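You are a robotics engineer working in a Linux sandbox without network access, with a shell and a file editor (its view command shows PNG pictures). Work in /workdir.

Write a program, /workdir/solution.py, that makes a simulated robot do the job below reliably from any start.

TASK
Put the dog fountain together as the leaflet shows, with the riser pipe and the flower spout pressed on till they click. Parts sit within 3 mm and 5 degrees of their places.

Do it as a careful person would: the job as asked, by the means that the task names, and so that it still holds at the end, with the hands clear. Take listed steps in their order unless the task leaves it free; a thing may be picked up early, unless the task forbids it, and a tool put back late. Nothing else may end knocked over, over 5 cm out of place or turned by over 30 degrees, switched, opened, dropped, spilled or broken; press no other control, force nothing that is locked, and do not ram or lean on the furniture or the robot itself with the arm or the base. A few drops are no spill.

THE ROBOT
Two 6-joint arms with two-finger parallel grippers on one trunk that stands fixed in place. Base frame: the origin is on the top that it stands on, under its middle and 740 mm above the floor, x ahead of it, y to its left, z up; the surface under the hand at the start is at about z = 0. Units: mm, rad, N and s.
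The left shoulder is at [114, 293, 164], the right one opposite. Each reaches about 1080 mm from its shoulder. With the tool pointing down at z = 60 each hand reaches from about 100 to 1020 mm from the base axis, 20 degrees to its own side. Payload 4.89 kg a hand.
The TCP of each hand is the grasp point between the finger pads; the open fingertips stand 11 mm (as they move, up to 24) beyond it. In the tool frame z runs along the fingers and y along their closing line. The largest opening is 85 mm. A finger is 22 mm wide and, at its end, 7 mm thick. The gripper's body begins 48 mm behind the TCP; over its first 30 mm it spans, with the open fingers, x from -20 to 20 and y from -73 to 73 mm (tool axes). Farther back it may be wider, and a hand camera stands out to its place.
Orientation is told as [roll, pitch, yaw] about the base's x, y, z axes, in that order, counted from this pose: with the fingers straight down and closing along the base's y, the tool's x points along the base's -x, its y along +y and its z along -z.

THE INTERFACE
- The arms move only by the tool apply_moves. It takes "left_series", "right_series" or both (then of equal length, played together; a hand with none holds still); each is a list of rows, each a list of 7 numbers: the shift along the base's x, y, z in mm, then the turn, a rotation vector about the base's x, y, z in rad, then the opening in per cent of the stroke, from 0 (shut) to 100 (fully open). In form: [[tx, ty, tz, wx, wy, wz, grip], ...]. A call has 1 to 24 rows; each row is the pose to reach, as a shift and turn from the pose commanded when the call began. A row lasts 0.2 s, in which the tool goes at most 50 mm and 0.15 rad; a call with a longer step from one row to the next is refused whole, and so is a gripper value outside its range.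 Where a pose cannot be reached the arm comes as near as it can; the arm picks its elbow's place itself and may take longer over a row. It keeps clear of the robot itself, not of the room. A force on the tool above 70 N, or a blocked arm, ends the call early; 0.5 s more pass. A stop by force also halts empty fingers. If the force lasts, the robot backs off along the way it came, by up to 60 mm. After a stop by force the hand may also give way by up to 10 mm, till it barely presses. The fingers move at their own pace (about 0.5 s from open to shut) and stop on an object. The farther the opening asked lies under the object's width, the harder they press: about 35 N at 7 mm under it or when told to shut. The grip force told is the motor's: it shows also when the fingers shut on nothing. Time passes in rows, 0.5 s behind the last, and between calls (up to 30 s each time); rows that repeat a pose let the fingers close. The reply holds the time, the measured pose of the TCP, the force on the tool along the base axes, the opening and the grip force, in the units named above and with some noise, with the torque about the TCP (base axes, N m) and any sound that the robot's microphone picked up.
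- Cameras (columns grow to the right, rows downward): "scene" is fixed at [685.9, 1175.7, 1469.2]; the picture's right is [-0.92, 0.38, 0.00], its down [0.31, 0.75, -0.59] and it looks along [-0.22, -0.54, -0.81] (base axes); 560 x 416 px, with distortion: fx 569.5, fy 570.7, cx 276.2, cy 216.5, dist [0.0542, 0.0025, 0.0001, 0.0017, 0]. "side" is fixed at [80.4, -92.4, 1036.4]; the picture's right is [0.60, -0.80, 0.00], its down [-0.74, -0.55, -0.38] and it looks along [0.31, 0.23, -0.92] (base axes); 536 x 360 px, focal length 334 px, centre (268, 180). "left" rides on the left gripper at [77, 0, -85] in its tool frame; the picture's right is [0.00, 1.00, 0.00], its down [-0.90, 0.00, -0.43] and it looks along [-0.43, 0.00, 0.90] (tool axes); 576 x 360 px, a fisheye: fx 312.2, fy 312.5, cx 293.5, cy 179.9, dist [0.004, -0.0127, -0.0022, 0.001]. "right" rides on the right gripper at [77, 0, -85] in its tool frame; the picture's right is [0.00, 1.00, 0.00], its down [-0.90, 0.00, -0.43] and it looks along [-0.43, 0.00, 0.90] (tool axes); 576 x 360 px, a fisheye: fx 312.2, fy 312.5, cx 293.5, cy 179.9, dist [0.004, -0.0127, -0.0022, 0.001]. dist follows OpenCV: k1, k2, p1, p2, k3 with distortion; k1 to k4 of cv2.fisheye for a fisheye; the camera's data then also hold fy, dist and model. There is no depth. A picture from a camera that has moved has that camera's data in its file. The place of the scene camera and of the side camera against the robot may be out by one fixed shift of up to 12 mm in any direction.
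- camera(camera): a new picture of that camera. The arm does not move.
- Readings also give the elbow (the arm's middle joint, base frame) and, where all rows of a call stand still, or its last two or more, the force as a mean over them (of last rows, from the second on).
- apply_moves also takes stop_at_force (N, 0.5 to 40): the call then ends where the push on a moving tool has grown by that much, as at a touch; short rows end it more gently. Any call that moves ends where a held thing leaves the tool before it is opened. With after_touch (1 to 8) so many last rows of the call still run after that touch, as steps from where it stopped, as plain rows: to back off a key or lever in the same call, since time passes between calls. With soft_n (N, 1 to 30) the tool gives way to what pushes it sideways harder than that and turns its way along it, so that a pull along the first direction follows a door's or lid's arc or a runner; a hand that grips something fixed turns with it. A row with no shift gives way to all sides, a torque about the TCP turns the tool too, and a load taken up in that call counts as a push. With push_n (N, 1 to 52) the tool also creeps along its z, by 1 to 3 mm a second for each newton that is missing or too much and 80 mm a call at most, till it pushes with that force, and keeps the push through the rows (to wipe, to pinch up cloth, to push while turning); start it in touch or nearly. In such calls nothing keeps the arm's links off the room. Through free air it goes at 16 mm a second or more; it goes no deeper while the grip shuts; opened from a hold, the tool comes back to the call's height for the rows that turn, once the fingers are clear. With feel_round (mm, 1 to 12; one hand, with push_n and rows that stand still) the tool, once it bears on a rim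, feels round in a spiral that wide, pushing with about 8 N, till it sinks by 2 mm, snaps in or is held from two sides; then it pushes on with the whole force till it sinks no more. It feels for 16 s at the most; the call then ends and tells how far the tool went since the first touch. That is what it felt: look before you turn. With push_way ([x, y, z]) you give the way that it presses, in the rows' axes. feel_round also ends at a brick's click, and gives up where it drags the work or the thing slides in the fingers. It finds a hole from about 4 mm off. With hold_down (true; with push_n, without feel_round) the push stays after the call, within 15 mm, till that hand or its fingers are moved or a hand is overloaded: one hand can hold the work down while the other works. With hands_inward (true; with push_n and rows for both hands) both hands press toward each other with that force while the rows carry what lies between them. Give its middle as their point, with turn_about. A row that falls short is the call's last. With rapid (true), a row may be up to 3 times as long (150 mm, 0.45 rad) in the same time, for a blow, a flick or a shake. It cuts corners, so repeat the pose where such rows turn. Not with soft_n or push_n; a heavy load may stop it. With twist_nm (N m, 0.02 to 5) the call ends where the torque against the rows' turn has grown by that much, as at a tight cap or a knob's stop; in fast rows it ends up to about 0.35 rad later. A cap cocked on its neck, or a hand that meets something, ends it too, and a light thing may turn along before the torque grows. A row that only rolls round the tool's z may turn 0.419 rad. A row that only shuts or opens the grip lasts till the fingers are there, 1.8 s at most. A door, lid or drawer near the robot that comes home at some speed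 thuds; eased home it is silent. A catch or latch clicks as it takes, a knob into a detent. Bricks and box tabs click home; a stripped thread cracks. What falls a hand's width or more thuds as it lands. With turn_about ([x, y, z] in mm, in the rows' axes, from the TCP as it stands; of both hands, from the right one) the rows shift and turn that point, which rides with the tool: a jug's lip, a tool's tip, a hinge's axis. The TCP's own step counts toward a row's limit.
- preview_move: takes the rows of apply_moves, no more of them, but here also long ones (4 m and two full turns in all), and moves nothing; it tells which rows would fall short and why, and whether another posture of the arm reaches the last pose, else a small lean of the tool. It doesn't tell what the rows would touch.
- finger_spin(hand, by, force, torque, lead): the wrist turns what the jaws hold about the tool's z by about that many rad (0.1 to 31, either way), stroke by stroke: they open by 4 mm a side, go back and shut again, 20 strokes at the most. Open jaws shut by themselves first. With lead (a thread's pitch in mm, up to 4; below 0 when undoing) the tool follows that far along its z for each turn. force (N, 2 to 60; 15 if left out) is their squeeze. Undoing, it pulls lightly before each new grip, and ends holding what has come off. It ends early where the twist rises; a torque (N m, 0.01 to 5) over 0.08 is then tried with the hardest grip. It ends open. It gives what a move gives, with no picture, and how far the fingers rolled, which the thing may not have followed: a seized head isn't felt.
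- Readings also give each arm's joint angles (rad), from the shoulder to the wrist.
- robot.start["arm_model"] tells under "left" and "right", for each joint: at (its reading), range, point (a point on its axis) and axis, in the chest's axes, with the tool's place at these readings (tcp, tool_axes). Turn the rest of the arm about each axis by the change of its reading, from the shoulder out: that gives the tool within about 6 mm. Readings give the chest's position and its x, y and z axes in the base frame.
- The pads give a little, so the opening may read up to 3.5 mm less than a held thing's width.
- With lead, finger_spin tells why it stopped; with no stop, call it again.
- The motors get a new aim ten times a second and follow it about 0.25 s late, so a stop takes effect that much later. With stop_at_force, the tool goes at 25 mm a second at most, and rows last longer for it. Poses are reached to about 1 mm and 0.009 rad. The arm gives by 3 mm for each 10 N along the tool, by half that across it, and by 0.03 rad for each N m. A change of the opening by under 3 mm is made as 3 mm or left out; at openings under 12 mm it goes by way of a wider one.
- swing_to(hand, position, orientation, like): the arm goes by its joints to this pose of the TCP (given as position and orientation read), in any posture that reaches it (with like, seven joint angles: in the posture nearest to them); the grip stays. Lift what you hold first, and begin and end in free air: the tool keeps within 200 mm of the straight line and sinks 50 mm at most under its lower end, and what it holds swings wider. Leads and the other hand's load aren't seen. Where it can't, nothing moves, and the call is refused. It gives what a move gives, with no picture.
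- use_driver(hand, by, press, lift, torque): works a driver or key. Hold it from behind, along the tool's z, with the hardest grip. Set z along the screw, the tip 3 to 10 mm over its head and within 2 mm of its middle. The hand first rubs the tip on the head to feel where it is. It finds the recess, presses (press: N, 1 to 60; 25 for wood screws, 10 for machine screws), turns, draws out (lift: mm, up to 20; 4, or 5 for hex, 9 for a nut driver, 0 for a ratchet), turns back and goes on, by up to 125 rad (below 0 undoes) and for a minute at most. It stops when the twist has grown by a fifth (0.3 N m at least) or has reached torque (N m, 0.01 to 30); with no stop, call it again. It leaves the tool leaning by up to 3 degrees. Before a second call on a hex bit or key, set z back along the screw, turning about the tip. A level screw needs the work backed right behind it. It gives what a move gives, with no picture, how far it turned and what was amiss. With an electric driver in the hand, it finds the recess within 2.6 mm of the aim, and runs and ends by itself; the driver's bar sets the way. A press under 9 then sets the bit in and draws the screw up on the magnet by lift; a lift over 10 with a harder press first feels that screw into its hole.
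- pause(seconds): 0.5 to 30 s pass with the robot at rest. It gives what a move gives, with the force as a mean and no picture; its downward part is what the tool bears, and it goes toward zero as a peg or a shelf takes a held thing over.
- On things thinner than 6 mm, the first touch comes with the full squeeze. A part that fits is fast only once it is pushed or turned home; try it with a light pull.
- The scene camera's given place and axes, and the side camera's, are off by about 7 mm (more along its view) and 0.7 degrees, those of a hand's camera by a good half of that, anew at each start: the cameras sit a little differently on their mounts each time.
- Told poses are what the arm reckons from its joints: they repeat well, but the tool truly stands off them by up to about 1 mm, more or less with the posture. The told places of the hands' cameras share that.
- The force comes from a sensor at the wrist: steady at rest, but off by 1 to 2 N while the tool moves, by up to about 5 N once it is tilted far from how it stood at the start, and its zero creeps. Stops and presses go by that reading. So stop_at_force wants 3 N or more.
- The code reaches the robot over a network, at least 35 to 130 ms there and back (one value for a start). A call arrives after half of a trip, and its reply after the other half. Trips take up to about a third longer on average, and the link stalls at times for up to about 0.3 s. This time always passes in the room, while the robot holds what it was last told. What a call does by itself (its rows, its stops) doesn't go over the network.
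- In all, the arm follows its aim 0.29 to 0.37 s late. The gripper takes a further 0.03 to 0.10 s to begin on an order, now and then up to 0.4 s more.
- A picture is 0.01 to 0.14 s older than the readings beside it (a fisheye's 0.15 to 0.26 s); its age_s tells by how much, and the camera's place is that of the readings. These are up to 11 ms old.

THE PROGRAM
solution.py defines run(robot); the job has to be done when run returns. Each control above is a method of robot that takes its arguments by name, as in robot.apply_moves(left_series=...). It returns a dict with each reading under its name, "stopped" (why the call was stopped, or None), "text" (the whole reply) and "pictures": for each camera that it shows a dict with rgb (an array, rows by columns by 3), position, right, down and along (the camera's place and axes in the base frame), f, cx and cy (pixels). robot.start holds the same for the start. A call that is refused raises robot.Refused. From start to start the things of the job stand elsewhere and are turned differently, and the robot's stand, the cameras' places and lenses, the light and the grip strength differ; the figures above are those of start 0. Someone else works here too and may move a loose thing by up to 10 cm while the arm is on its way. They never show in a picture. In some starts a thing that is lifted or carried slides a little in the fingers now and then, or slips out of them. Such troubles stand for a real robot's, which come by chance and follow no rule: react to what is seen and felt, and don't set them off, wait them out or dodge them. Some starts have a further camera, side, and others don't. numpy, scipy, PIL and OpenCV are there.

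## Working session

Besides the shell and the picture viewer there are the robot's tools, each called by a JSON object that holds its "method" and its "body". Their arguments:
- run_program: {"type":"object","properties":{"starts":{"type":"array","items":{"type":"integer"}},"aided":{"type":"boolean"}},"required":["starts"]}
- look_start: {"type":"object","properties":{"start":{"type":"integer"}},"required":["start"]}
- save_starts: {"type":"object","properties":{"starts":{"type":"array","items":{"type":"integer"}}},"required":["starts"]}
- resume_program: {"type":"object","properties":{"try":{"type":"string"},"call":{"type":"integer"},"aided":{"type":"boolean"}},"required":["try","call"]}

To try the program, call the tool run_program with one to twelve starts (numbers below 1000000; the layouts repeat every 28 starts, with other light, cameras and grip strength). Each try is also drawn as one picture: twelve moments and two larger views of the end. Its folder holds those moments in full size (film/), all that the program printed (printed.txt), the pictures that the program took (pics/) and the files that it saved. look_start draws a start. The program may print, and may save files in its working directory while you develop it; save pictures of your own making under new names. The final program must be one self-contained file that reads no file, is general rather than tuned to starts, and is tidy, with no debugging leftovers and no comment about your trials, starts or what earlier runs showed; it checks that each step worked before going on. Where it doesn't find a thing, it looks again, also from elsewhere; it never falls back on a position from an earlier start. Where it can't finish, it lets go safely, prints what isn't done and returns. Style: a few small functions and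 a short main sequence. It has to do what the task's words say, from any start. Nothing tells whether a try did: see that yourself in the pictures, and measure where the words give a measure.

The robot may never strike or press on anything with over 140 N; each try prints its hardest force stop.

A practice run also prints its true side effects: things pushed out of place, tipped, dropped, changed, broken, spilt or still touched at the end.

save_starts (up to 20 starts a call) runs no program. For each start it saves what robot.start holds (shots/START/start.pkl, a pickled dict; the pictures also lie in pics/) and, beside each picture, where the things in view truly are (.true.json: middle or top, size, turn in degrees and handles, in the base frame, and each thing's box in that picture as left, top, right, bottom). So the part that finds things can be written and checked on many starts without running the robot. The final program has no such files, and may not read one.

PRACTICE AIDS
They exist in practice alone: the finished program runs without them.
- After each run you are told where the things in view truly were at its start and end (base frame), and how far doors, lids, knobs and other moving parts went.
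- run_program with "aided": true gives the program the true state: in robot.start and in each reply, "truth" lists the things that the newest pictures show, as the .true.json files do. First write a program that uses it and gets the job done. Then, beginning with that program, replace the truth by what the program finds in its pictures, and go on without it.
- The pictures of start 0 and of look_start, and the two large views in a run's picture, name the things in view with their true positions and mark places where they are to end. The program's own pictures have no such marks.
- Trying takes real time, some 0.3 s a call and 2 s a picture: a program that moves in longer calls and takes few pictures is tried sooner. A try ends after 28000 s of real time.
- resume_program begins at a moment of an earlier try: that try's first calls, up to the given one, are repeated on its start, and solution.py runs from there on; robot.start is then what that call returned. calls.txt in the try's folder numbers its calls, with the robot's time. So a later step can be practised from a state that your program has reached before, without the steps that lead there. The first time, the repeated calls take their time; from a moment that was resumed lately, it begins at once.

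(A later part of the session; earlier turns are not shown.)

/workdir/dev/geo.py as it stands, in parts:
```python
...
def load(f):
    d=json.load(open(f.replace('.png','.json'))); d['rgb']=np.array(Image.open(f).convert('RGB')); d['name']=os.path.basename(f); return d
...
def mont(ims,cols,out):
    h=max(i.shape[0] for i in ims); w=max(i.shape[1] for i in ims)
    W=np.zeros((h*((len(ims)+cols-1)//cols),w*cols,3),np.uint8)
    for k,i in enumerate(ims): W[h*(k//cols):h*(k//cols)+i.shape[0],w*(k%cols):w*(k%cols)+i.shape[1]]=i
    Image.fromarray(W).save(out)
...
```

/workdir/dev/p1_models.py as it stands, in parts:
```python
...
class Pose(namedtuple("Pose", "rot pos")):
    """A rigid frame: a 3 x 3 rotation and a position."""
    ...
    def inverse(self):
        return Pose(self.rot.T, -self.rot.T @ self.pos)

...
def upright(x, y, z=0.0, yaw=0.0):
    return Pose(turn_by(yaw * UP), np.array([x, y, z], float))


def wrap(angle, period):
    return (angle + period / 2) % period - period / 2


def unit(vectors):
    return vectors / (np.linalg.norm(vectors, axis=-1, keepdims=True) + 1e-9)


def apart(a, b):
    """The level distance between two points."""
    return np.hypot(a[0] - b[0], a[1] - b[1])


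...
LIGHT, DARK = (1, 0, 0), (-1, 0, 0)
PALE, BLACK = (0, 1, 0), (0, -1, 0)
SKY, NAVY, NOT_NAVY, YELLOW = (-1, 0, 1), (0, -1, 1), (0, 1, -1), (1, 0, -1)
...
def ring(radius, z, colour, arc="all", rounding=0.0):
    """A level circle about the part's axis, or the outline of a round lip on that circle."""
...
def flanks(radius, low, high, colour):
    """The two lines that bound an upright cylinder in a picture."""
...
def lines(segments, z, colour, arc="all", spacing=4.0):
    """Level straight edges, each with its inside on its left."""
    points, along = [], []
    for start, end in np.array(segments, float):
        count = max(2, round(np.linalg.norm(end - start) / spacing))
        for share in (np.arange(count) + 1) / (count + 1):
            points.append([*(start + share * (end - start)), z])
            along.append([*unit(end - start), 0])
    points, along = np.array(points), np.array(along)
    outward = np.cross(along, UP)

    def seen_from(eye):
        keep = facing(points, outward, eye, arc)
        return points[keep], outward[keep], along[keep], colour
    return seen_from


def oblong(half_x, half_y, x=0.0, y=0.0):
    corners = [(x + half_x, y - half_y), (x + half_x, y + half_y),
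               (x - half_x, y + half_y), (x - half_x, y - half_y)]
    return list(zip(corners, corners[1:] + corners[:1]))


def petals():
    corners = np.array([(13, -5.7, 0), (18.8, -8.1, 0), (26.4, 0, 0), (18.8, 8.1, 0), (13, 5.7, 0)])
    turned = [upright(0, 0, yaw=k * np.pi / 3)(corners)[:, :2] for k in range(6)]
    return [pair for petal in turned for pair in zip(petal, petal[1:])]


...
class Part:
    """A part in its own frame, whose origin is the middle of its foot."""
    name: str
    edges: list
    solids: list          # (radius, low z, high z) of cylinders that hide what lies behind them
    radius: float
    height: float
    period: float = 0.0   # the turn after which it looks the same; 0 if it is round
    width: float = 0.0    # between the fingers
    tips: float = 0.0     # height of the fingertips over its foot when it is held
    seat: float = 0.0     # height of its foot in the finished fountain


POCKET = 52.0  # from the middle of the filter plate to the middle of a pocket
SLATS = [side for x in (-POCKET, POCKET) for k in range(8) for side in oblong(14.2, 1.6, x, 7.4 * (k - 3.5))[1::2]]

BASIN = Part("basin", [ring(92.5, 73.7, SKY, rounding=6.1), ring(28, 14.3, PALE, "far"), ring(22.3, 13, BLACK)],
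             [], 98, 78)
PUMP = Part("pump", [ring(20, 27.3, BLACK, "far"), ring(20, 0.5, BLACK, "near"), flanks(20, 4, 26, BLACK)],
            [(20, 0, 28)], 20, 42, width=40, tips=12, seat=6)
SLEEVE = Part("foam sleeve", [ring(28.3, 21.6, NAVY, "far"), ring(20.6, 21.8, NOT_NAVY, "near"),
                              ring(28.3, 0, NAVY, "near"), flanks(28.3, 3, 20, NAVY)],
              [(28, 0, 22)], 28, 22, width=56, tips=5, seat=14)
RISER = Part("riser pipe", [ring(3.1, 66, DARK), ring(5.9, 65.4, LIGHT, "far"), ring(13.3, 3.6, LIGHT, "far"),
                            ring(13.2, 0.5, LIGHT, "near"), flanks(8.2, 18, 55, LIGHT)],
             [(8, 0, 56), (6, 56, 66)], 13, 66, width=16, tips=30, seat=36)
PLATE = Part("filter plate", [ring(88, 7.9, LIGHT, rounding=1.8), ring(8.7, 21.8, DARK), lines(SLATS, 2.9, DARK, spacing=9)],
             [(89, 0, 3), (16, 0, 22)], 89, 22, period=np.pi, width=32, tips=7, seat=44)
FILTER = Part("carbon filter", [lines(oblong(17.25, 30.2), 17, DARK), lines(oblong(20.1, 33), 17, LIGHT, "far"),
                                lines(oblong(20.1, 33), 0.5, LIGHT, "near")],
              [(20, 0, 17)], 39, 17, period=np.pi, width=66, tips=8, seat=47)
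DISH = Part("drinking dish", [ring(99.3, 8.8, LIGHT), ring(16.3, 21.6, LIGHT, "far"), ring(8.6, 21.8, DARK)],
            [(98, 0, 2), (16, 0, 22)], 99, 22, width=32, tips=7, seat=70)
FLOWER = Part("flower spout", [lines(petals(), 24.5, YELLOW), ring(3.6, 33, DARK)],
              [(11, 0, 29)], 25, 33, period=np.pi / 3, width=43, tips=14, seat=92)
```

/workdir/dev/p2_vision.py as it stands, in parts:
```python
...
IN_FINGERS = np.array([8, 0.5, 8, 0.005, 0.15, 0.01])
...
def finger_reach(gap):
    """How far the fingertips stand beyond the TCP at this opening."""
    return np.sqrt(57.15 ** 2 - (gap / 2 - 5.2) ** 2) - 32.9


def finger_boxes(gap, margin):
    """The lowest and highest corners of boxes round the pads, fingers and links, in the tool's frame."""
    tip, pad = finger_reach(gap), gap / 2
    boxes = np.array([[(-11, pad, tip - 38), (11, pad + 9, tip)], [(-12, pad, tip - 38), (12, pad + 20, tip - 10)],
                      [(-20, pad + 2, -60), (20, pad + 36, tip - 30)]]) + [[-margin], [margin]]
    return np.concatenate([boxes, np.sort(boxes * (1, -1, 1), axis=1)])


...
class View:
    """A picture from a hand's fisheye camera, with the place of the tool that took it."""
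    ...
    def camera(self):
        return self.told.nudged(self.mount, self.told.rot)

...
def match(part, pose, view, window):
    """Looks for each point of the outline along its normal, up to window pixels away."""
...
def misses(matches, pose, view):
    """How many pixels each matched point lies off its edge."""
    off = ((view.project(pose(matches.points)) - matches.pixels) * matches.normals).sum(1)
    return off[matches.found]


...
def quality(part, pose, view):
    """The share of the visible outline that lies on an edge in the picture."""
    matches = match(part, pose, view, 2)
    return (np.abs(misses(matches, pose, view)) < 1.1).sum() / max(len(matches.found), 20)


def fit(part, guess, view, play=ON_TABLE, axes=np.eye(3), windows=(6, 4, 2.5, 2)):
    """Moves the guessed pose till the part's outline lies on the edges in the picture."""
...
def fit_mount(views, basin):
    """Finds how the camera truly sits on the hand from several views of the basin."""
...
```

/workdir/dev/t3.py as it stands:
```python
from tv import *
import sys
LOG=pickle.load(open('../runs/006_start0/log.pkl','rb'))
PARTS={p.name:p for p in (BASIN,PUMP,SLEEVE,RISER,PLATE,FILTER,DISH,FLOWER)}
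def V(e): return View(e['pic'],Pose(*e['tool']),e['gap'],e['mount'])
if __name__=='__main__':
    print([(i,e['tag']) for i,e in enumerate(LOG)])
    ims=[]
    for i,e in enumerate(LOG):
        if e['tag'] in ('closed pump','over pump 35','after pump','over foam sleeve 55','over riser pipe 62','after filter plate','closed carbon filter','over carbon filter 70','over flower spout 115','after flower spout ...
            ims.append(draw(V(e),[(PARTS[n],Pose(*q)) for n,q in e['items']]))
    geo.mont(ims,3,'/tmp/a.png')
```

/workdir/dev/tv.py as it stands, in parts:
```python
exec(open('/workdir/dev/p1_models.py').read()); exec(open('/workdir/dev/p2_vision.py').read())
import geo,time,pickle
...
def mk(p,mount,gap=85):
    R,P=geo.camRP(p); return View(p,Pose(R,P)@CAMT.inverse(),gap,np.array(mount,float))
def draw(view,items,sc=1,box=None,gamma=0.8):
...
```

View /tmp/a.png

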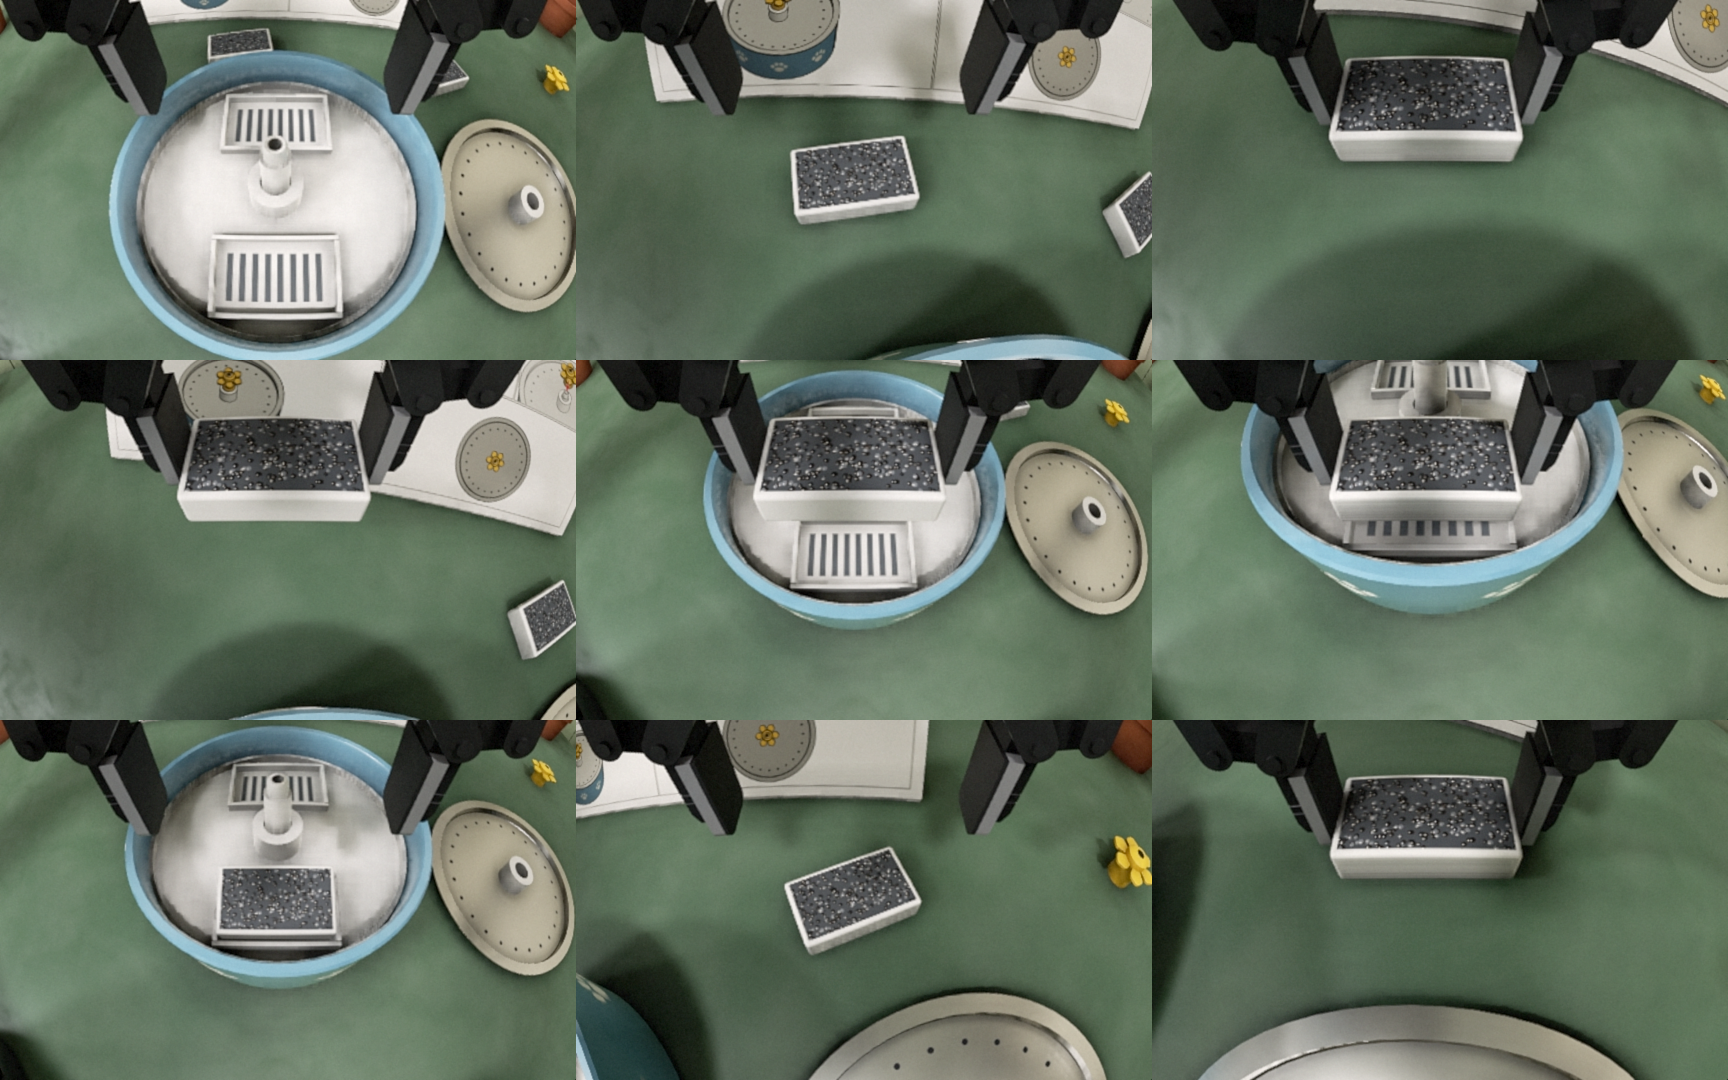

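```bash
cd /workdir/dev; python -c "
from t3 import *
ims=[]
for i in (33,39,34,40):
    e=LOG[i]; v=V(e)
    c=(480.2,181.2,0,0.14) if i<38 else (451.4,-31.4,0,0.39)
    s=fit(FILTER,upright(*c),v); print(s.pose.pos,s.pose.yaw,s.quality)
    h=110 if i in(34,40) else 73
    ims.append(draw(v,[(FILTER,s.pose)],440/h,(s.pose([0,0,10]),h))[150:-150])
geo.mont(ims,2,'/tmp/a.png')
"
```

```text
[480.225 181.202   0.   ] 0.14200038038025564 0.88
[451.378 -31.45    0.   ] 0.39049929085799046 0.87
[480.104 180.602   0.   ] 0.14690771138868547 0.6395348837209303
[451.565 -32.202   0.   ] 0.38663011876350467 0.532608695652174
```

View /tmp/a.png

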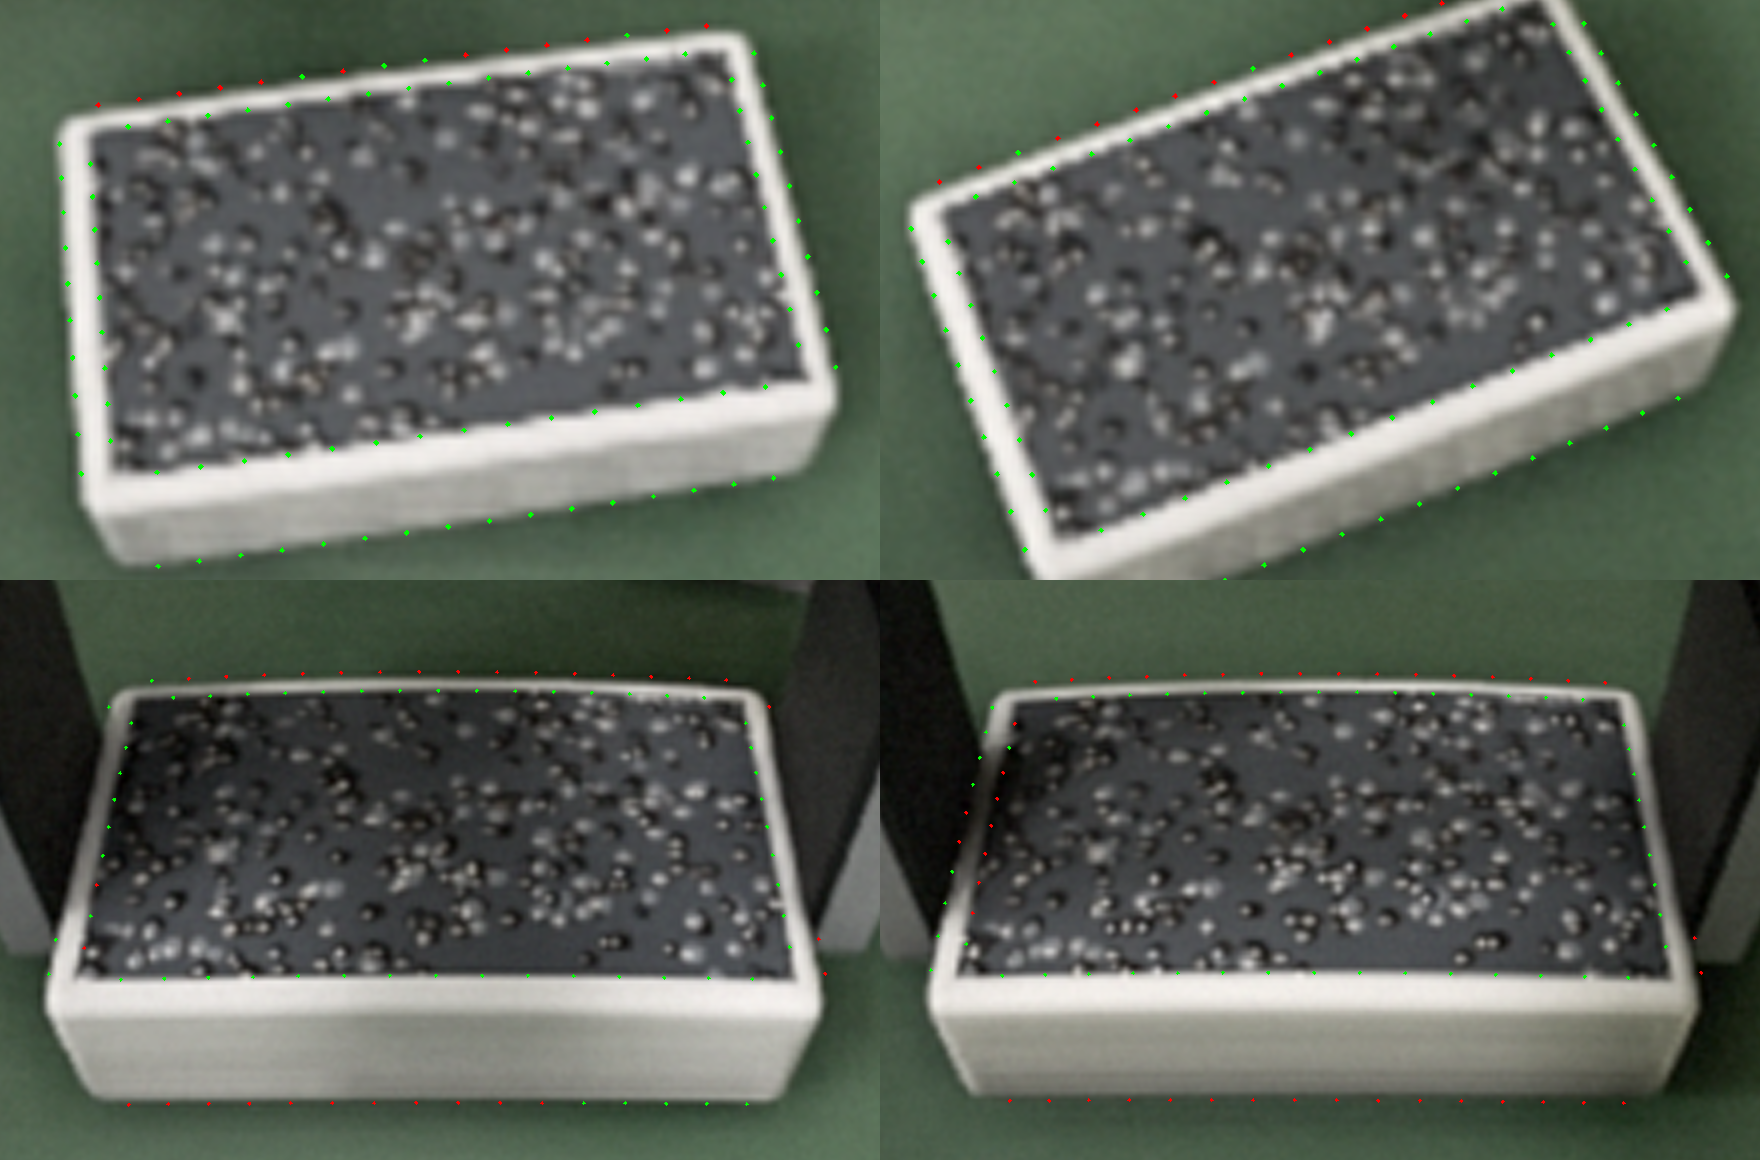

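```bash
cd /workdir/dev; cat > fshape.py <<'EOF'
from t3 import *
from scipy.optimize import least_squares
V4=geo.views('../runs/004_start0'); M={}
for side in ('left','right'):
    vs=[mk(v,np.zeros(6)) for v in V4 if v['side']==side and v['tag']=='basin']
    M[side],b=fit_mount(vs,upright(298,142)); print(M[side],b.pos)
groups=[]
g=[mk(v,M[v['side']]) for v in V4 if v['tag']=='filter']; print(len(g),[v['side'] for v in V4 if v['tag']=='filter'])
views=[(w,upright(452,-31,0,0.39)) for w in g]+[(V(LOG[33]),upright(480.2,181.2,0,.14)),(V(LOG[39]),upright(451.4,-31.4,0,.39)),(V(LOG[34]),upright(480.2,181.2,0,.14)),(V(LOG[40]),upright(451.4,-31.4,0,.39))]
def model(p):
    return Part('f',[lines(oblong(p[0],p[1]),p[2],DARK,spacing=4),lines(oblong(p[3],p[4]),p[5],LIGHT,'far'),lines(oblong(p[6],p[7]),p[8],LIGHT,'near')],[(19,0,16)],39,17,period=np.pi)
p=np.array([17.25,30.2,17,19.6,32.6,16,19.6,32.6,.8])
def cost(p):
    P=model(p); r=[]
    for w,g in views:
        s=fit(P,g,w,windows=(3,2)); m=match(P,s.pose,w,2); e=misses(m,s.pose,w); r.append(np.mean(np.minimum(e**2,1.5)))
    return np.mean(r)
best=cost(p); print(best)
for step in (0.4,0.2,0.1):
  for rep in range(2):
    for k in range(9):
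        for s in (1,-1):
            q=p.copy(); q[k]+=s*step; c=cost(q)+0.002*((q[2]-17.2)**2+(q[8]-0.7)**2)
            if c<best: best,p=c,q; break
    print(step,best,p)
P=model(p)
for w,g in views:
    s=fit(P,g,w); print(s.pose.pos,round(s.pose.yaw,3),round(s.quality,2))
EOF
time python fshape.py
```

```text
[-1.952 -3.196  8.03   0.    -0.005 -0.006] [298.061 141.764   0.   ]
[-9.731  3.457 -2.549 -0.004  0.01   0.005] [299.488 142.051   0.   ]
3 ['right', 'right', 'right']
0.3489328608853426
0.4 0.09897285272777902 [17.25 30.2  17.   20.   33.   16.   19.6  33.    0.8 ]
0.4 0.09897285272777902 [17.25 30.2  17.   20.   33.   16.   19.6  33.    0.8 ]
0.2 0.0835091309180337 [17.25 30.4  17.   20.   33.   16.2  19.6  33.    0.6 ]
0.2 0.0835091309180337 [17.25 30.4  17.   20.   33.   16.2  19.6  33.    0.6 ]
0.1 0.07533770821342961 [17.25 30.3  17.   20.   33.   16.2  19.6  33.    0.7 ]
0.1 0.07533770821342961 [17.25 30.3  17.   20.   33.   16.2  19.6  33.    0.7 ]
[452.978 -31.844   0.   ] 0.392 1.0
[452.662 -31.319   0.   ] 0.392 1.0
[453.159 -31.725   0.   ] 0.392 0.92
[480.068 181.22    0.   ] 0.142 1.0
[451.26  -31.465   0.   ] 0.389 1.0
[480.027 180.725   0.   ] 0.143 0.99
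[451.521 -31.902   0.   ] 0.39 0.99
real	0m3.635s
user	0m3.668s
sys	0m0.125s
```

```bash
cd /workdir/dev; grep -n "heard" -r ../runs/006_start0/printed.txt | cut -c230-700; head -c 1500 ../runs/006_start0/calls.txt; python - <<'EOF'
import pickle
s=pickle.load(open('/workdir/shots/0/start.pkl','rb'))
print(s.keys()); print(s['arm_model']['left'])
EOF
```

```text
 as far along as the tool got ['heard: snap', "stopped in row 3 (right hand): the force on the tool changed by as much as was asked; the commanded pose now lies on the row's line, as far along as the tool got"]
, as far along as the tool got ['heard: snap', "stopped in row 3 (right hand): the force on the tool changed by as much as was asked; the commanded pose now lies on the row's line, as far along as the tool got"]
1 1.5 s apply_moves
2 3.9 s apply_moves
3 5.4 s apply_moves
4 8.2 s apply_moves
5 11.9 s apply_moves
6 12.1 s camera
7 15.2 s apply_moves
8 15.4 s camera
9 18.8 s apply_moves
10 18.9 s camera
11 20.9 s apply_moves
12 21.0 s camera
13 24.2 s apply_moves
14 24.3 s camera
15 27.9 s apply_moves
16 31.5 s apply_moves
17 31.6 s camera
18 34.8 s apply_moves
19 34.9 s camera
20 38.3 s apply_moves
21 38.4 s camera
22 40.4 s apply_moves
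23 40.5 s camera
24 43.6 s apply_moves
25 43.8 s camera
26 47.8 s apply_moves
27 48.0 s camera
28 49.4 s apply_moves
29 51.9 s apply_moves
30 53.3 s apply_moves
31 54.7 s apply_moves
32 56.2 s apply_moves
33 56.4 s camera
34 58.1 s apply_moves
35 58.3 s camera
36 62.0 s apply_moves
37 63.4 s apply_moves
38 64.8 s apply_moves
39 64.9 s camera
40 66.7 s apply_moves
41 68.0 s apply_moves
42 69.4 s apply_moves
43 69.5 s camera
44 71.7 s apply_moves
45 73.2 s apply_moves
46 74.8 s apply_moves
47 76.5 s apply_moves
48 76.7 s camera
49 80.8 s apply_moves
50 81.0 s camera
51 82.4 s apply_moves
52 84.9 s apply_moves
53 86.3 s apply_moves
54 87.6 s apply_moves
55 89.8 s apply_moves
56 90.0 s camera
57 91.7 s apply_moves
58 91.8 s camera
59 95.6 s apply_moves
60 97.0 s apply_moves
61 97.1 s camera
62 98.7 s apply_moves
63 100.1 s apply_moves
64 101.4 s apply_moves
65 101.5 s camera
66 104.3 s apply_moves
67 105.9 s apply_moves
68 107.4 s apply_moves
69 109.0 s apply_moves
70 109.2 s camera
71 113.0 s apply_moves
72 115.1 s apply_moves
73 115.2 s camera
74 116.7 s dict_keys(['stopped', 'text', 'clock', 'left_position', 'left_orientation', 'left_ft_force', 'left_ft_torque', 'left_finger_gap', 'left_grasp_force', 'left_joint angles', 'left_elbow', 'right_position', 'right_orientation', 'right_ft_force', 'right_ft_torque', 'right_finger_gap', 'right_grasp_force', 'right_joint angles', 'right_elbow', 'chest position', 'chest axes', 'pictures', 'arm_model'])
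{'at': [-0.40335, 0.15307, 0.0, 1.58703, 1.73905, 1.57132, -0.40265], 'range': [[-2.96706, 2.96706], [-1.65806, 1.95477], [0.0, 0.0], [0.03491, 2.86234], [-1.15192, 4.76475], [-2.96706, 2.96706], [-3.05433, 3.05433]], 'point': [[60.0, 420.0, 0.0], [114.2, 293.1, 0.0], [114.2, 293.1, 0.0], [122.3, 439.0, 420.1], [477.7, 590.6, 354.0], [527.6, 473.8, 354.0], [619.4, 513.1, 253.9]], 'axis': [[0.0, 0.0, -1.0], [-0.3925, 0.9198, 0.0], [0.0, 0.0, 0.0], [-0.3925, 0.9198, 0.0], [0.3925, -0.9198, 0.0], [0.9198, 0.3925, -0.0011], [0.0012, -0.0001, 1.0]], 'slides': [False, False, False, False, False, False, False], 'tcp': [619.2, 513.1, 111.9], 'tool_axes': [[-1.0, -0.0006, 0.0012], [-0.0006, 1.0, 0.0001], [-0.0012, 0.0001, -1.0]]}
```

```bash
cd /workdir/dev; python - <<'EOF'
s=open('p1_models.py').read()
i=s.index('POCKET = 52.0')
s=s[:i]+'''POCKET = 52.0  # from the middle of the filter plate to the middle of a pocket
SLATS = [side for x in (-POCKET, POCKET) for k in range(8) for side in oblong(14.2, 1.6, x, 7.4 * (k - 3.5))]

RIM = Part("basin", [ring(92.5, 73.7, SKY, rounding=6.1)], [], 98, 78)
BASIN = Part("basin", [*RIM.edges, ring(28, 14.3, PALE, "far"), ring(22.3, 13, BLACK)], [], 98, 78)
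PUMP = Part("pump", [ring(20, 27.3, BLACK, "far"), ring(20, 0.5, BLACK, "near"), flanks(20, 4, 26, BLACK)],
            [(20, 0, 28)], 20, 42, width=40, tips=12, entry=15, seat=9)
SLEEVE = Part("foam sleeve", [ring(28.3, 21.6, NAVY, "far"), ring(20.6, 21.8, NOT_NAVY, "near"),
                              ring(28.3, 0, NAVY, "near"), flanks(28.3, 3, 20, NAVY)],
              [(28, 0, 22)], 28, 22, width=56, tips=6, entry=51, seat=15, grip=53)
RISER = Part("riser pipe", [ring(3.1, 66, DARK), ring(5.9, 65.4, LIGHT, "far"), ring(13.3, 3.6, LIGHT, "far"),
                            ring(13.2, 0.5, LIGHT, "near"), flanks(8.2, 18, 55, LIGHT)],
             [(8, 0, 56), (6, 56, 66)], 13, 66, width=16, tips=30, entry=51, seat=39, snaps=True)
PLATE = Part("filter plate", [ring(88, 7.9, LIGHT, rounding=1.8), ring(8.7, 21.8, DARK), lines(SLATS, 2.9, DARK, spacing=14)],
             [(89, 0, 3), (16, 0, 22)], 89, 22, period=np.pi, width=32, tips=10.5, entry=105, seat=45)
FILTER = Part("carbon filter", [lines(oblong(17.25, 30.3), 17, DARK), lines(oblong(20, 33), 16.2, LIGHT, "far"),
                                lines(oblong(19.6, 33), 0.7, LIGHT, "near")],
              [(19, 0, 16)], 39, 17, period=np.pi, width=66, tips=9, entry=55, seat=48)
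DISH = Part("drinking dish", [ring(99.3, 8.8, LIGHT), ring(16.3, 21.6, LIGHT, "far"), ring(8.6, 21.8, DARK)],
            [(98, 0, 2), (16, 0, 22)], 99, 22, width=32, tips=7, entry=105, seat=72)
FLOWER = Part("flower spout", [lines(petals(), 24.5, YELLOW), ring(3.6, 33, DARK)],
              [(11, 0, 29)], 25, 33, period=np.pi / 3, width=43, tips=14, entry=105, seat=95, snaps=True)
STEPS = [PUMP, SLEEVE, RISER, PLATE, FILTER, FILTER, DISH, FLOWER]
'''
s=s.replace('''    seat: float = 0.0     # height of its foot in the finished fountain
''','''    entry: float = 0.0    # height of its foot where it first meets the fountain
    seat: float = 0.0     # height of its foot in the finished fountain
    grip: float = 0.0     # the opening asked of the fingers
    snaps: bool = False
''')
s=s.replace("count = max(2, round(np.linalg.norm(end - start) / spacing))","count = max(1, round(np.linalg.norm(end - start) / spacing))")
open('p1_models.py','w').write(s)
EOF
cat > p3_arm.py <<'EOF'


# ---------------------------------------------------------------- moving

DOWN = np.diag([-1.0, 1.0, -1.0])
OPEN = 85.0
FREE_RADIUS = 275.0  # from an arm's base: outside it the upright hand is clear of the arm
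CRUISE = 165.0       # height of an empty hand on its way
TOUCH = 6.0          # the force that ends a careful move


def hand_rot(yaw, lean=0.0):
    """Fingers down; a lean about their closing line raises the camera, then a turn about the vertical."""
    return Rotation.from_euler("yz", [lean, yaw]).as_matrix() @ DOWN


def hand_pose(stance):
    return Pose(hand_rot(*stance[3:]), np.array(stance[:3], float))


def raised(stance, by):
    return np.add(stance, [0, 0, by, 0, 0])


class Arm:
    """One arm with its camera. A stance is (x, y, z, yaw, lean) of its TCP."""

    def __init__(self, robot, side):
        self.robot, self.side, self.reply = robot, side, robot.start
        self.base = np.array(robot.start["arm_model"][side]["point"][0][:2])
        self.aim = self.stance  # the stance last commanded
        self.opening = OPEN
        self.mount = np.zeros(6)
        self.heard_snap = False

    def reading(self, name):
        return np.array(self.reply[f"{self.side}_{name}"], float)

    @property
    def tool(self):
        return Pose(Rotation.from_euler("xyz", self.reading("orientation")).as_matrix() @ DOWN, self.reading("position"))

    @property
    def stance(self):
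        tool = self.tool
        return np.array([*tool.pos, tool.yaw, np.arctan2(tool.rot[2, 0], -tool.rot[2, 2])])

    @property
    def gap(self):
        return float(self.reading("finger_gap"))

    def series(self, stances):
        back = hand_rot(*self.aim[3:]).T
        rows = [[*(stance[:3] - self.aim[:3]), *Rotation.from_matrix(hand_rot(*stance[3:]) @ back).as_rotvec(),
                 100 * self.opening / OPEN] for stance in np.array(stances, float)]
        return {f"{self.side}_series": np.array(rows).tolist()}

    def play(self, stances, **options):
        """One call with a row for each stance. Tells whether it ran to its end."""
        self.reply = self.robot.apply_moves(**self.series(stances), **options)
        self.heard_snap |= "snap" in self.reply["text"]
        if not self.reply["stopped"] and "out of reach" not in self.reply["text"] and "push_n" not in options:
            self.aim = np.array(stances[-1], float)
            return True
        on_line = np.linspace(self.aim, stances[-1], 1000)
        nearest = on_line[np.linalg.norm(on_line[:, :3] - self.tool.pos, axis=1).argmin()]
        self.aim = nearest if "stop_at_force" in options and np.abs(nearest - self.stance).max() < 2 else self.stance
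        return False

    def set_fingers(self, opening):
        self.opening = float(np.clip(opening, 0, OPEN))
        self.play([self.aim] * 3)

    def follow(self, path, speed=42.0, **options):
        """Goes along a list of stances with a soft start and stop. Tells whether it went all the way."""
        path = np.array([self.aim, *path], float)
        steps = np.diff(path, axis=0)
        cost = np.maximum(np.linalg.norm(steps[:, :3], axis=1) / speed, np.linalg.norm(steps[:, 3:], axis=1) / 0.135)
        marks = np.r_[0, np.cumsum(cost + 1e-6)]
        if marks[-1] < 0.001:
            return True
        pace = np.ones(int(np.ceil(marks[-1])) + 1)
        pace[[0, -1]] = 0.5
        due = np.cumsum(pace) / pace.sum() * marks[-1]
        stances = np.array([np.interp(due, marks, column) for column in path.T]).T
        batches = np.array_split(np.r_[stances, stances[-1:]], np.ceil((len(stances) + 1) / 24))
        return all(self.play(batch, **options) for batch in batches)

    def creep(self, goal, force=TOUCH):
        """Goes slowly straight to a stance. Tells whether it got there without a touch."""
        return self.follow([goal], speed=4.0, stop_at_force=force)

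    def route(self, goal, height):
        """Up to a height, across at a safe distance from the arm's base, and down to the goal."""
        ends = np.array([self.aim, goal], float)
        tops = ends.copy()
        tops[:, 2] = np.maximum(ends[:, 2], height)
        if apart(*ends) < 25:
            return [raised(ends[0], max(0, ends[1, 2] - ends[0, 2])), ends[1]] if np.abs(ends[1] - ends[0])[3] < 0.3 else [*tops, ends[1]]
        across = np.linspace(*tops, 9)
        offsets = across[:, :2] - self.base
        across[:, :2] = self.base + unit(offsets) * np.maximum(np.linalg.norm(offsets, axis=1), FREE_RADIUS)[:, None]
        return [tops[0], *across, tops[1], ends[1]]

    def travel(self, goal, height=CRUISE):
        return self.follow(self.route(goal, height))

    def reaches(self, goal, height=CRUISE):
        """Whether the arm gets to a stance, with a little to spare toward its base."""
        spare = np.add(goal, [*8 * unit(self.base - goal[:2]), 0, 0, 0])
        path = [*self.route(goal, height), spare]
        return "fall short" not in self.robot.preview_move(**self.series(path))["text"]

    def look(self):
        picture = self.robot.camera(camera=self.side)["pictures"][self.side]
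        return View(picture, self.tool, self.gap, self.mount)

    def lookouts(self):
        """Stances high over the table with the camera looking straight down; the first is out of the way."""
        return [(x, y * np.sign(self.base[1]), 320, 0, 0.45) for x, y in ((370, 460), (370, 170), (270, 60), (430, 320))]
EOF
cat > p4_main.py <<'EOF'


# ---------------------------------------------------------------- finding

SURE = 0.72                              # the quality of a sighting that can be trusted
WORKSPACE = ((350, 140), (280, 560))     # middle and half extent of the table top within reach
CALIBRATION = [(0, 0, 175, 0, 0), (0, 30, 175, -1.3, 0), (50, -70, 190, 0, 0.4), (20, 0, 105, 0, 0),
               (0, 70, 175, 0, 0), (0, -30, 175, 1.3, 0)]


class Stuck(Exception):
    """A step that cannot be finished."""


class Bench:
    """The two arms and what is known of the table."""

    def __init__(self, robot):
        self.arms = [Arm(robot, side) for side in ("left", "right")]
        self.fountain = None  # where the basin stands
        self.loose = []       # (part, pose) of the parts last seen on the table
        self.done = []        # (part, pose from the fountain) of the parts that are in place

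    def use(self, arm):
        """Gets the other arm out of this one's way."""
        for other in self.arms:
            if other is not arm:
                other.travel(other.lookouts()[0])
        return arm

    def arm_for(self, pose):
        return self.use(min(self.arms, key=lambda arm: apart(arm.base, pose.pos)))

    def sightings(self, part, view, centre, reach):
        """Where a view shows the part standing on the table."""
        found = [s.pose for s in search(part, view, centre, reach) if s.quality > SURE]
        return [pose for pose in found if apart(pose.pos, self.fountain.pos) > BASIN.radius]

    def survey(self, view, parts):
        for part in parts:
            for pose in self.sightings(part, view, *WORKSPACE):
                if all(apart(pose.pos, known.pos) > 30 for _, known in self.loose):
                    self.loose.append((part, pose))

    def last_seen(self, part):
        """Takes the part off the list of loose things, looking over the table for it if need be."""
        tour = [(arm, stance) for stances in zip(*(arm.lookouts() for arm in self.arms))
                for arm, stance in zip(self.arms, stances)]
        for arm, stance in tour:
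            if any(known is part for known, _ in self.loose):
                break
            self.use(arm).travel(stance)
            self.survey(arm.look(), [part])
        for index, (known, _) in enumerate(self.loose):
            if known is part:
                return self.loose.pop(index)[1]
        raise Stuck(f"the {part.name} was not found")


def calibrate(bench, arm):
    """Finds the basin and, from views all round it, how the arm's camera sits. Returns views of the table."""
    bench.use(arm)
    overviews = []
    for stance in arm.lookouts():
        arm.travel(stance)
        overviews.append(arm.look())
        if len(overviews) < 2:
            continue
        for guess in search(BASIN, overviews[-1], *WORKSPACE)[:1]:
            views = [overviews[-1]]
            for offset in CALIBRATION:
                arm.travel(np.add(offset, [*guess.pose.pos[:2], 0, 0, 0]), 0)
                views.append(arm.look())
            mount, basin = fit_mount(views, guess.pose)
            if min(quality(BASIN, basin, view) for view in views) > SURE:
                arm.mount, bench.fountain = mount, basin
                for view in overviews:
                    view.mount = mount
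                return overviews
    raise Stuck("the basin was not found")


# ---------------------------------------------------------------- picking up

HOVER = 65.0   # over the grasp, where the camera looks right at the part
CARRY = 125.0  # height of a carried part's foot: over the basin and the riser in it


def grasp_stance(part, pose, yaw, lean):
    """Where the pads meet the part's middle, with their lowest corner at the part's height for the tips."""
    along = hand_rot(yaw, lean)[:, 2]
    contact = pose([0, 0, part.tips + 11 * np.sin(abs(lean)) + 6 * np.cos(lean)])
    return np.array([*(contact - (finger_reach(part.width) - 6) * along), yaw, lean])


def open_for(part):
    return min(OPEN, part.width + (8 if part is PLATE else 14))


def clearance(stance, opening, things):
    """The least level distance between the fingers and the things that reach up to them."""
    shares = np.mgrid[0:1:3j, 0:1:3j, 0:1:3j].reshape(3, -1).T
    points = hand_pose(stance)(np.concatenate([low + shares * (high - low) for low, high in finger_boxes(opening, 0)]))
    gaps = [apart(point, pose.pos) - part.radius
            for part, pose in things for point in points[points[:, 2] < pose.pos[2] + part.height + 3]]
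    return min(gaps, default=np.inf)


def choose_grasp(bench, arm, part, pose):
    """The yaw and the least lean with which the arm reaches the part, clear of its neighbours."""
    offset = pose.pos[:2] - arm.base
    handy = np.arctan2(offset[1], offset[0]) if np.hypot(*offset) < FREE_RADIUS else 0.0
    period = part.period or 0.3
    yaws = [handy + wrap(pose.yaw - handy, part.period or 1e-6) + k * period for k in range(-5, 6)]
    things = [*bench.loose, (BASIN, bench.fountain)]

    def cost(yaw):
        room = clearance(grasp_stance(part, pose, yaw, 0), open_for(part), things)
        return abs(yaw - handy) + max(0, 12 - room) / 4
    yaws = sorted((yaw for yaw in yaws if abs(yaw) < 2), key=cost)[:3]
    for lean in (0, 0.12, 0.24, 0.36, 0.48, 0.58):
        for yaw in yaws:
            if arm.reaches(grasp_stance(part, pose, yaw, lean)):
                return yaw, lean
    raise Stuck(f"the {part.name} is out of reach")


def pick_up(bench, part):
    """Grips and lifts the part. Returns the arm and the part's pose in its hand, or None."""
    guess = bench.last_seen(part)
    arm = bench.arm_for(guess)
    yaw, lean = choose_grasp(bench, arm, part, guess)
    arm.opening = OPEN
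    arm.travel(raised(grasp_stance(part, guess, yaw, lean), HOVER))
    view = arm.look()
    found = bench.sightings(part, view, guess.pos, 15) or bench.sightings(part, view, guess.pos, 120)
    if not found:
        return None
    pose = min(found, key=lambda pose: apart(pose.pos, guess.pos))
    turn = wrap(pose.yaw - guess.yaw, part.period or 1e-6)
    if apart(pose.pos, guess.pos) > 12 or abs(turn) > 0.25:
        bench.loose.insert(0, (part, pose))
        return None

    grasp = grasp_stance(part, pose, yaw + turn, lean)
    arm.opening = open_for(part)
    arm.follow([raised(grasp, 45)])
    if arm.creep(grasp):
        there = fit(part, pose, arm.look())
        if there.quality > 0.5 and apart(there.pose.pos, pose.pos) < 3:
            arm.set_fingers(part.grip)
            gripped = fit(part, there.pose, arm.look())
            if abs(arm.gap - part.width) < 3.5 and gripped.quality > 0.5:
                return arm, arm.tool.inverse() @ gripped.pose
            arm.set_fingers(open_for(part))
    arm.follow([raised(grasp, HOVER)])
    bench.loose.insert(0, (part, pose))
    return None


# ---------------------------------------------------------------- putting in

def stance_for(part, held, target, handy):
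    """The stance, with its yaw near a handy one, that brings the held part to a target pose."""
    lean = np.arctan2(held.rot[0, 2], -held.rot[2, 2])
    turn = target.yaw - (hand_pose([0, 0, 0, handy, lean]) @ held).yaw
    yaw = handy + wrap(turn, part.period or 1e-6)
    return np.array([*(target.pos - hand_rot(yaw, lean) @ held.pos), yaw, lean])


def in_hand(arm, part, held, view):
    """The part's pose in the hand as a view shows it, or None if it is gone."""
    if abs(arm.gap - part.width) > 3.5:
        return None
    expected = view.tool @ held
    steady = fit(part, expected, view, np.array([0.3, 0.5, 8, 0.005, 0.02, 0.01]), view.tool.rot)
    free = fit(part, expected, view, IN_FINGERS, view.tool.rot, (14, 10, 6, 4, 2.5, 2))
    best = free if free.quality > steady.quality + 0.15 else steady
    return view.tool.inverse() @ best.pose if best.quality > 0.5 else None


def find_seat(bench, arm, part, held):
    """Carries the part to the fountain and looks where it is to go. Returns its seat and a handy yaw."""
    mark, height = {FILTER: (PLATE, PLATE.seat), FLOWER: (DISH, DISH.seat)}.get(part, (RIM, 0))
    handy = arm.aim[3] if part is PLATE else 0.0
    if part is FILTER:
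        side = 1 if bench.done[-1][0] is PLATE else -1
        handy = side * np.pi / 2
    for attempt in range(4):
        over = stance_for(part, held, upright(*bench.fountain.pos[:2], CARRY + 40 * (attempt // 2), np.pi / 2), handy)
        if part.radius > 50 or attempt % 2:
            sideways = hand_rot(over[3])[:, 1] * (130 if part.radius > 50 else 50)
            over[:3] += sideways * np.sign(sideways[:2] @ (arm.aim - over)[:2] + 1e-6)
        if not arm.travel(over, over[2]):
            return None
        view = arm.look()
        view.screens = [(view.tool @ held, [(part.radius * (0.6 if part is FILTER else 1), 0, part.height / 2), *part.solids])]
        for reach in (10, 120):
            for seen in search(mark, view, bench.fountain.pos, reach, height)[:1]:
                if seen.quality > 0.6:
                    moved = apart(seen.pose.pos, bench.fountain.pos) > 15
                    bench.fountain = upright(*seen.pose.pos[:2])
                    if moved:
                        break
                    if part is FILTER:
                        yaw = handy + wrap(seen.pose.yaw - handy, np.pi)
                        return upright(*seen.pose.pos[:2], part.seat, yaw) @ upright(-POCKET, 0), handy
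                    return upright(*seen.pose.pos[:2], part.seat, np.pi / 2), handy
            else:
                continue
            break
    raise Stuck("the fountain was not found")


def lower_in(arm, part, held, seat, handy):
    """Lowers the part onto its seat and presses it home. Tells whether it is there."""
    home = stance_for(part, held, seat, handy)
    arm.heard_snap = False
    arm.creep(raised(home, -3.5))
    print("   stopped over the seat by", round(arm.stance[2] - home[2], 2), "off", (arm.stance - home)[:2])
    if arm.stance[2] - home[2] > 3.5:
        return False
    for force in (15, 25, 35):
        if part.snaps and not arm.heard_snap:
            arm.creep(raised(home, -12), force)
    return arm.heard_snap or not part.snaps


def put_in(bench, arm, part, held):
    """Carries the held part to its seat and sets it in. Tells whether it is there."""
    for attempt in range(4):
        found = find_seat(bench, arm, part, held)
        if found is None:
            return False
        seat, handy = found
        ready = raised(stance_for(part, held, seat, handy), part.entry - part.seat + 10)
        if not arm.follow([np.r_[ready[:2], arm.aim[2], ready[3:]], ready]):
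            return False
        held = in_hand(arm, part, held, arm.look())
        if held is None:
            return False
        arm.follow([raised(stance_for(part, held, seat, handy), part.entry - part.seat + 6)])
        if lower_in(arm, part, held, seat, handy):
            arm.set_fingers(part.width + 7)
            arm.follow([raised(arm.aim, HOVER)])
            arm.set_fingers(OPEN)
            check = fit(part, seat, arm.look(), np.array([3, 3, 3, 0.05, 0.05, 0.1]))
            print("   check", check.pose.pos - seat.pos, round(check.pose.tilt, 3), round(check.quality, 2))
            bench.done.append((part, seat))
            return True
    raise Stuck(f"the {part.name} does not go in")


def install(bench, part):
    for _ in range(6):
        picked = pick_up(bench, part)
        if picked:
            if put_in(bench, *picked[:1], part, picked[1]):
                return
            raise Stuck(f"the {part.name} was lost")
    raise Stuck(f"the {part.name} could not be picked up")


def run(robot):
    bench = Bench(robot)
    try:
        for arm in bench.arms:
            arm.travel(arm.lookouts()[0], 340)
        views = [view for arm in reversed(bench.arms) for view in calibrate(bench, arm)]
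        for view in views:
            bench.survey(view, dict.fromkeys(STEPS))
        for part in STEPS:
            install(bench, part)
    except Stuck as trouble:
        print(f"Not finished: {trouble}.")
        return
    bench.use(None)
EOF
cat > p9_dev.py <<'EOF'


# ================= development hooks
import pickle, sys, time
np.set_printoptions(suppress=True, precision=2, linewidth=220)
LOG = []; TRUTH = [[]]; CALLS = [0]; MOVES = []; CUR = ['']; KNOWN = {}
def _flush():
    pickle.dump(dict(views=LOG, moves=MOVES), open('log.pkl', 'wb'))
def _tr(name):
    return [(t['centre'], t['yaw'], t['tilt'], t['foot_top_z']) for t in TRUTH[0] if name in t['name']]
_look = Arm.look
def look(self):
    v = _look(self)
    f = sys._getframe(1)
    pic = dict(v.lens); pic['rgb'] = cv2.imencode('.png', np.asarray(pic['rgb']))[1].tobytes()
    LOG.append(dict(tag=f.f_code.co_name, part=CUR[0], line=f.f_lineno, side=self.side, pic=pic, tool=tuple(v.tool), gap=self.gap, mount=self.mount.copy(), truth=TRUTH[0], call=CALLS[0], items=[]))
    v.index = len(LOG) - 1
    print(f' [{CALLS[0]}] look {v.index} {f.f_code.co_name} {self.side} t={self.reply["clock"]} at', self.stance, 'gap', self.gap, _tr(CUR[0]) if CUR[0] else '')
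    for t in TRUTH[0]:
        if 'filter' in t['name'] and 'carbon' in t['name'] or 'pot' in t['name']: continue
        old = KNOWN.get(t['name'])
        if old is not None and np.linalg.norm(np.subtract(old, t['centre'])) > 2.5 and not (CUR[0] and CUR[0] in t['name']): print('   !! MOVED', t['name'], old, t['centre'], t['tilt'])
        KNOWN[t['name']] = t['centre']
    return v
Arm.look = look
_fit = fit
def fit(part, guess, view, *a, **k):
    s = _fit(part, guess, view, *a, **k)
    f = sys._getframe(1)
    if f.f_code.co_name not in ('search', '<listcomp>'):
        h = view.tool.inverse() @ s.pose
        print('      fit', part.name, s.pose.pos, 'yaw %.3f tilt %.3f q %.2f' % (s.pose.yaw, s.pose.tilt, s.quality), 'in hand', h.pos, '%.3f' % np.arctan2(h.rot[0, 2], -h.rot[2, 2]))
        LOG[view.index]['items'].append((part.name, tuple(s.pose), s.quality))
    return s
_search = search
def search(part, view, centre, reach, *a, **k):
    t = time.time(); r = _search(part, view, centre, reach, *a, **k)
    print('      search', view.index, part.name, [(s.pose.pos[:2].round(1).tolist(), round(float(s.pose.yaw), 3), round(float(s.quality), 2)) for s in r[:3] if s.quality > 0.4 or s is r[0]], '%.1fs' % (time.time() - t))
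    if r: LOG[view.index]['items'].append((part.name, tuple(r[0].pose), r[0].quality))
    return r
search.__name__ = 'search'
_fit_mount = fit_mount
def fit_mount(views, basin):
    m, b = _fit_mount(views, basin)
    print('   mount', m * [1, 1, 1, 1e3, 1e3, 1e3], b.pos, [round(float(quality(BASIN, b, v)), 2) for v in views], _tr('basin'))
    for v in views: LOG[v.index]['mount'] = m
    return m, b
_play = Arm.play
def play(self, stances, **o):
    old = self.aim.copy(); ok = _play(self, stances, **o)
    MOVES.append(dict(side=self.side, frm=old, aim=self.aim.copy(), stance=self.stance, opt=o, ok=ok, part=CUR[0], force=self.reading('ft_force'), gap=self.gap, call=CALLS[0]))
    extra = [l for l in self.reply['text'].split('\n') if not l.startswith(('left_', 'right_', 'chest', 'clock'))]
    extra = [l.replace('the force on the tool changed by as much as was asked', 'touch').replace("; the commanded pose now lies on the row's line, as far along as the tool got", '') for l in extra]
    if extra: print(f' [{CALLS[0]}] move t={self.reply["clock"]}', o, 'at', self.stance, 'gap', self.gap, 'F', self.reading('ft_force'), extra)
    return ok
Arm.play = play
_install = install
def install(bench, part):
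    CUR[0] = part.name; print('=====', part.name)
    return _install(bench, part)
_run = run
def run(robot):
    for name in ('camera', 'apply_moves', 'preview_move', 'pause', 'swing_to'):
        def wrapped(_f=getattr(robot, name), _n=name, **k):
            CALLS[0] += 1
            r = _f(**k)
            if _n == 'camera': TRUTH[0] = r.get('truth', [])
            return r
        setattr(robot, name, wrapped)
    try:
        _run(robot)
    finally:
        _flush()
EOF
cat > build.sh <<'EOF'
#!/bin/bash
cd /workdir/dev
cat p1_models.py p2_vision.py p3_arm.py p4_main.py "$@" > ../solution.py && python -m py_compile ../solution.py && echo built
EOF
chmod +x build.sh; ./build.sh p9_dev.py
```

```text
built
```

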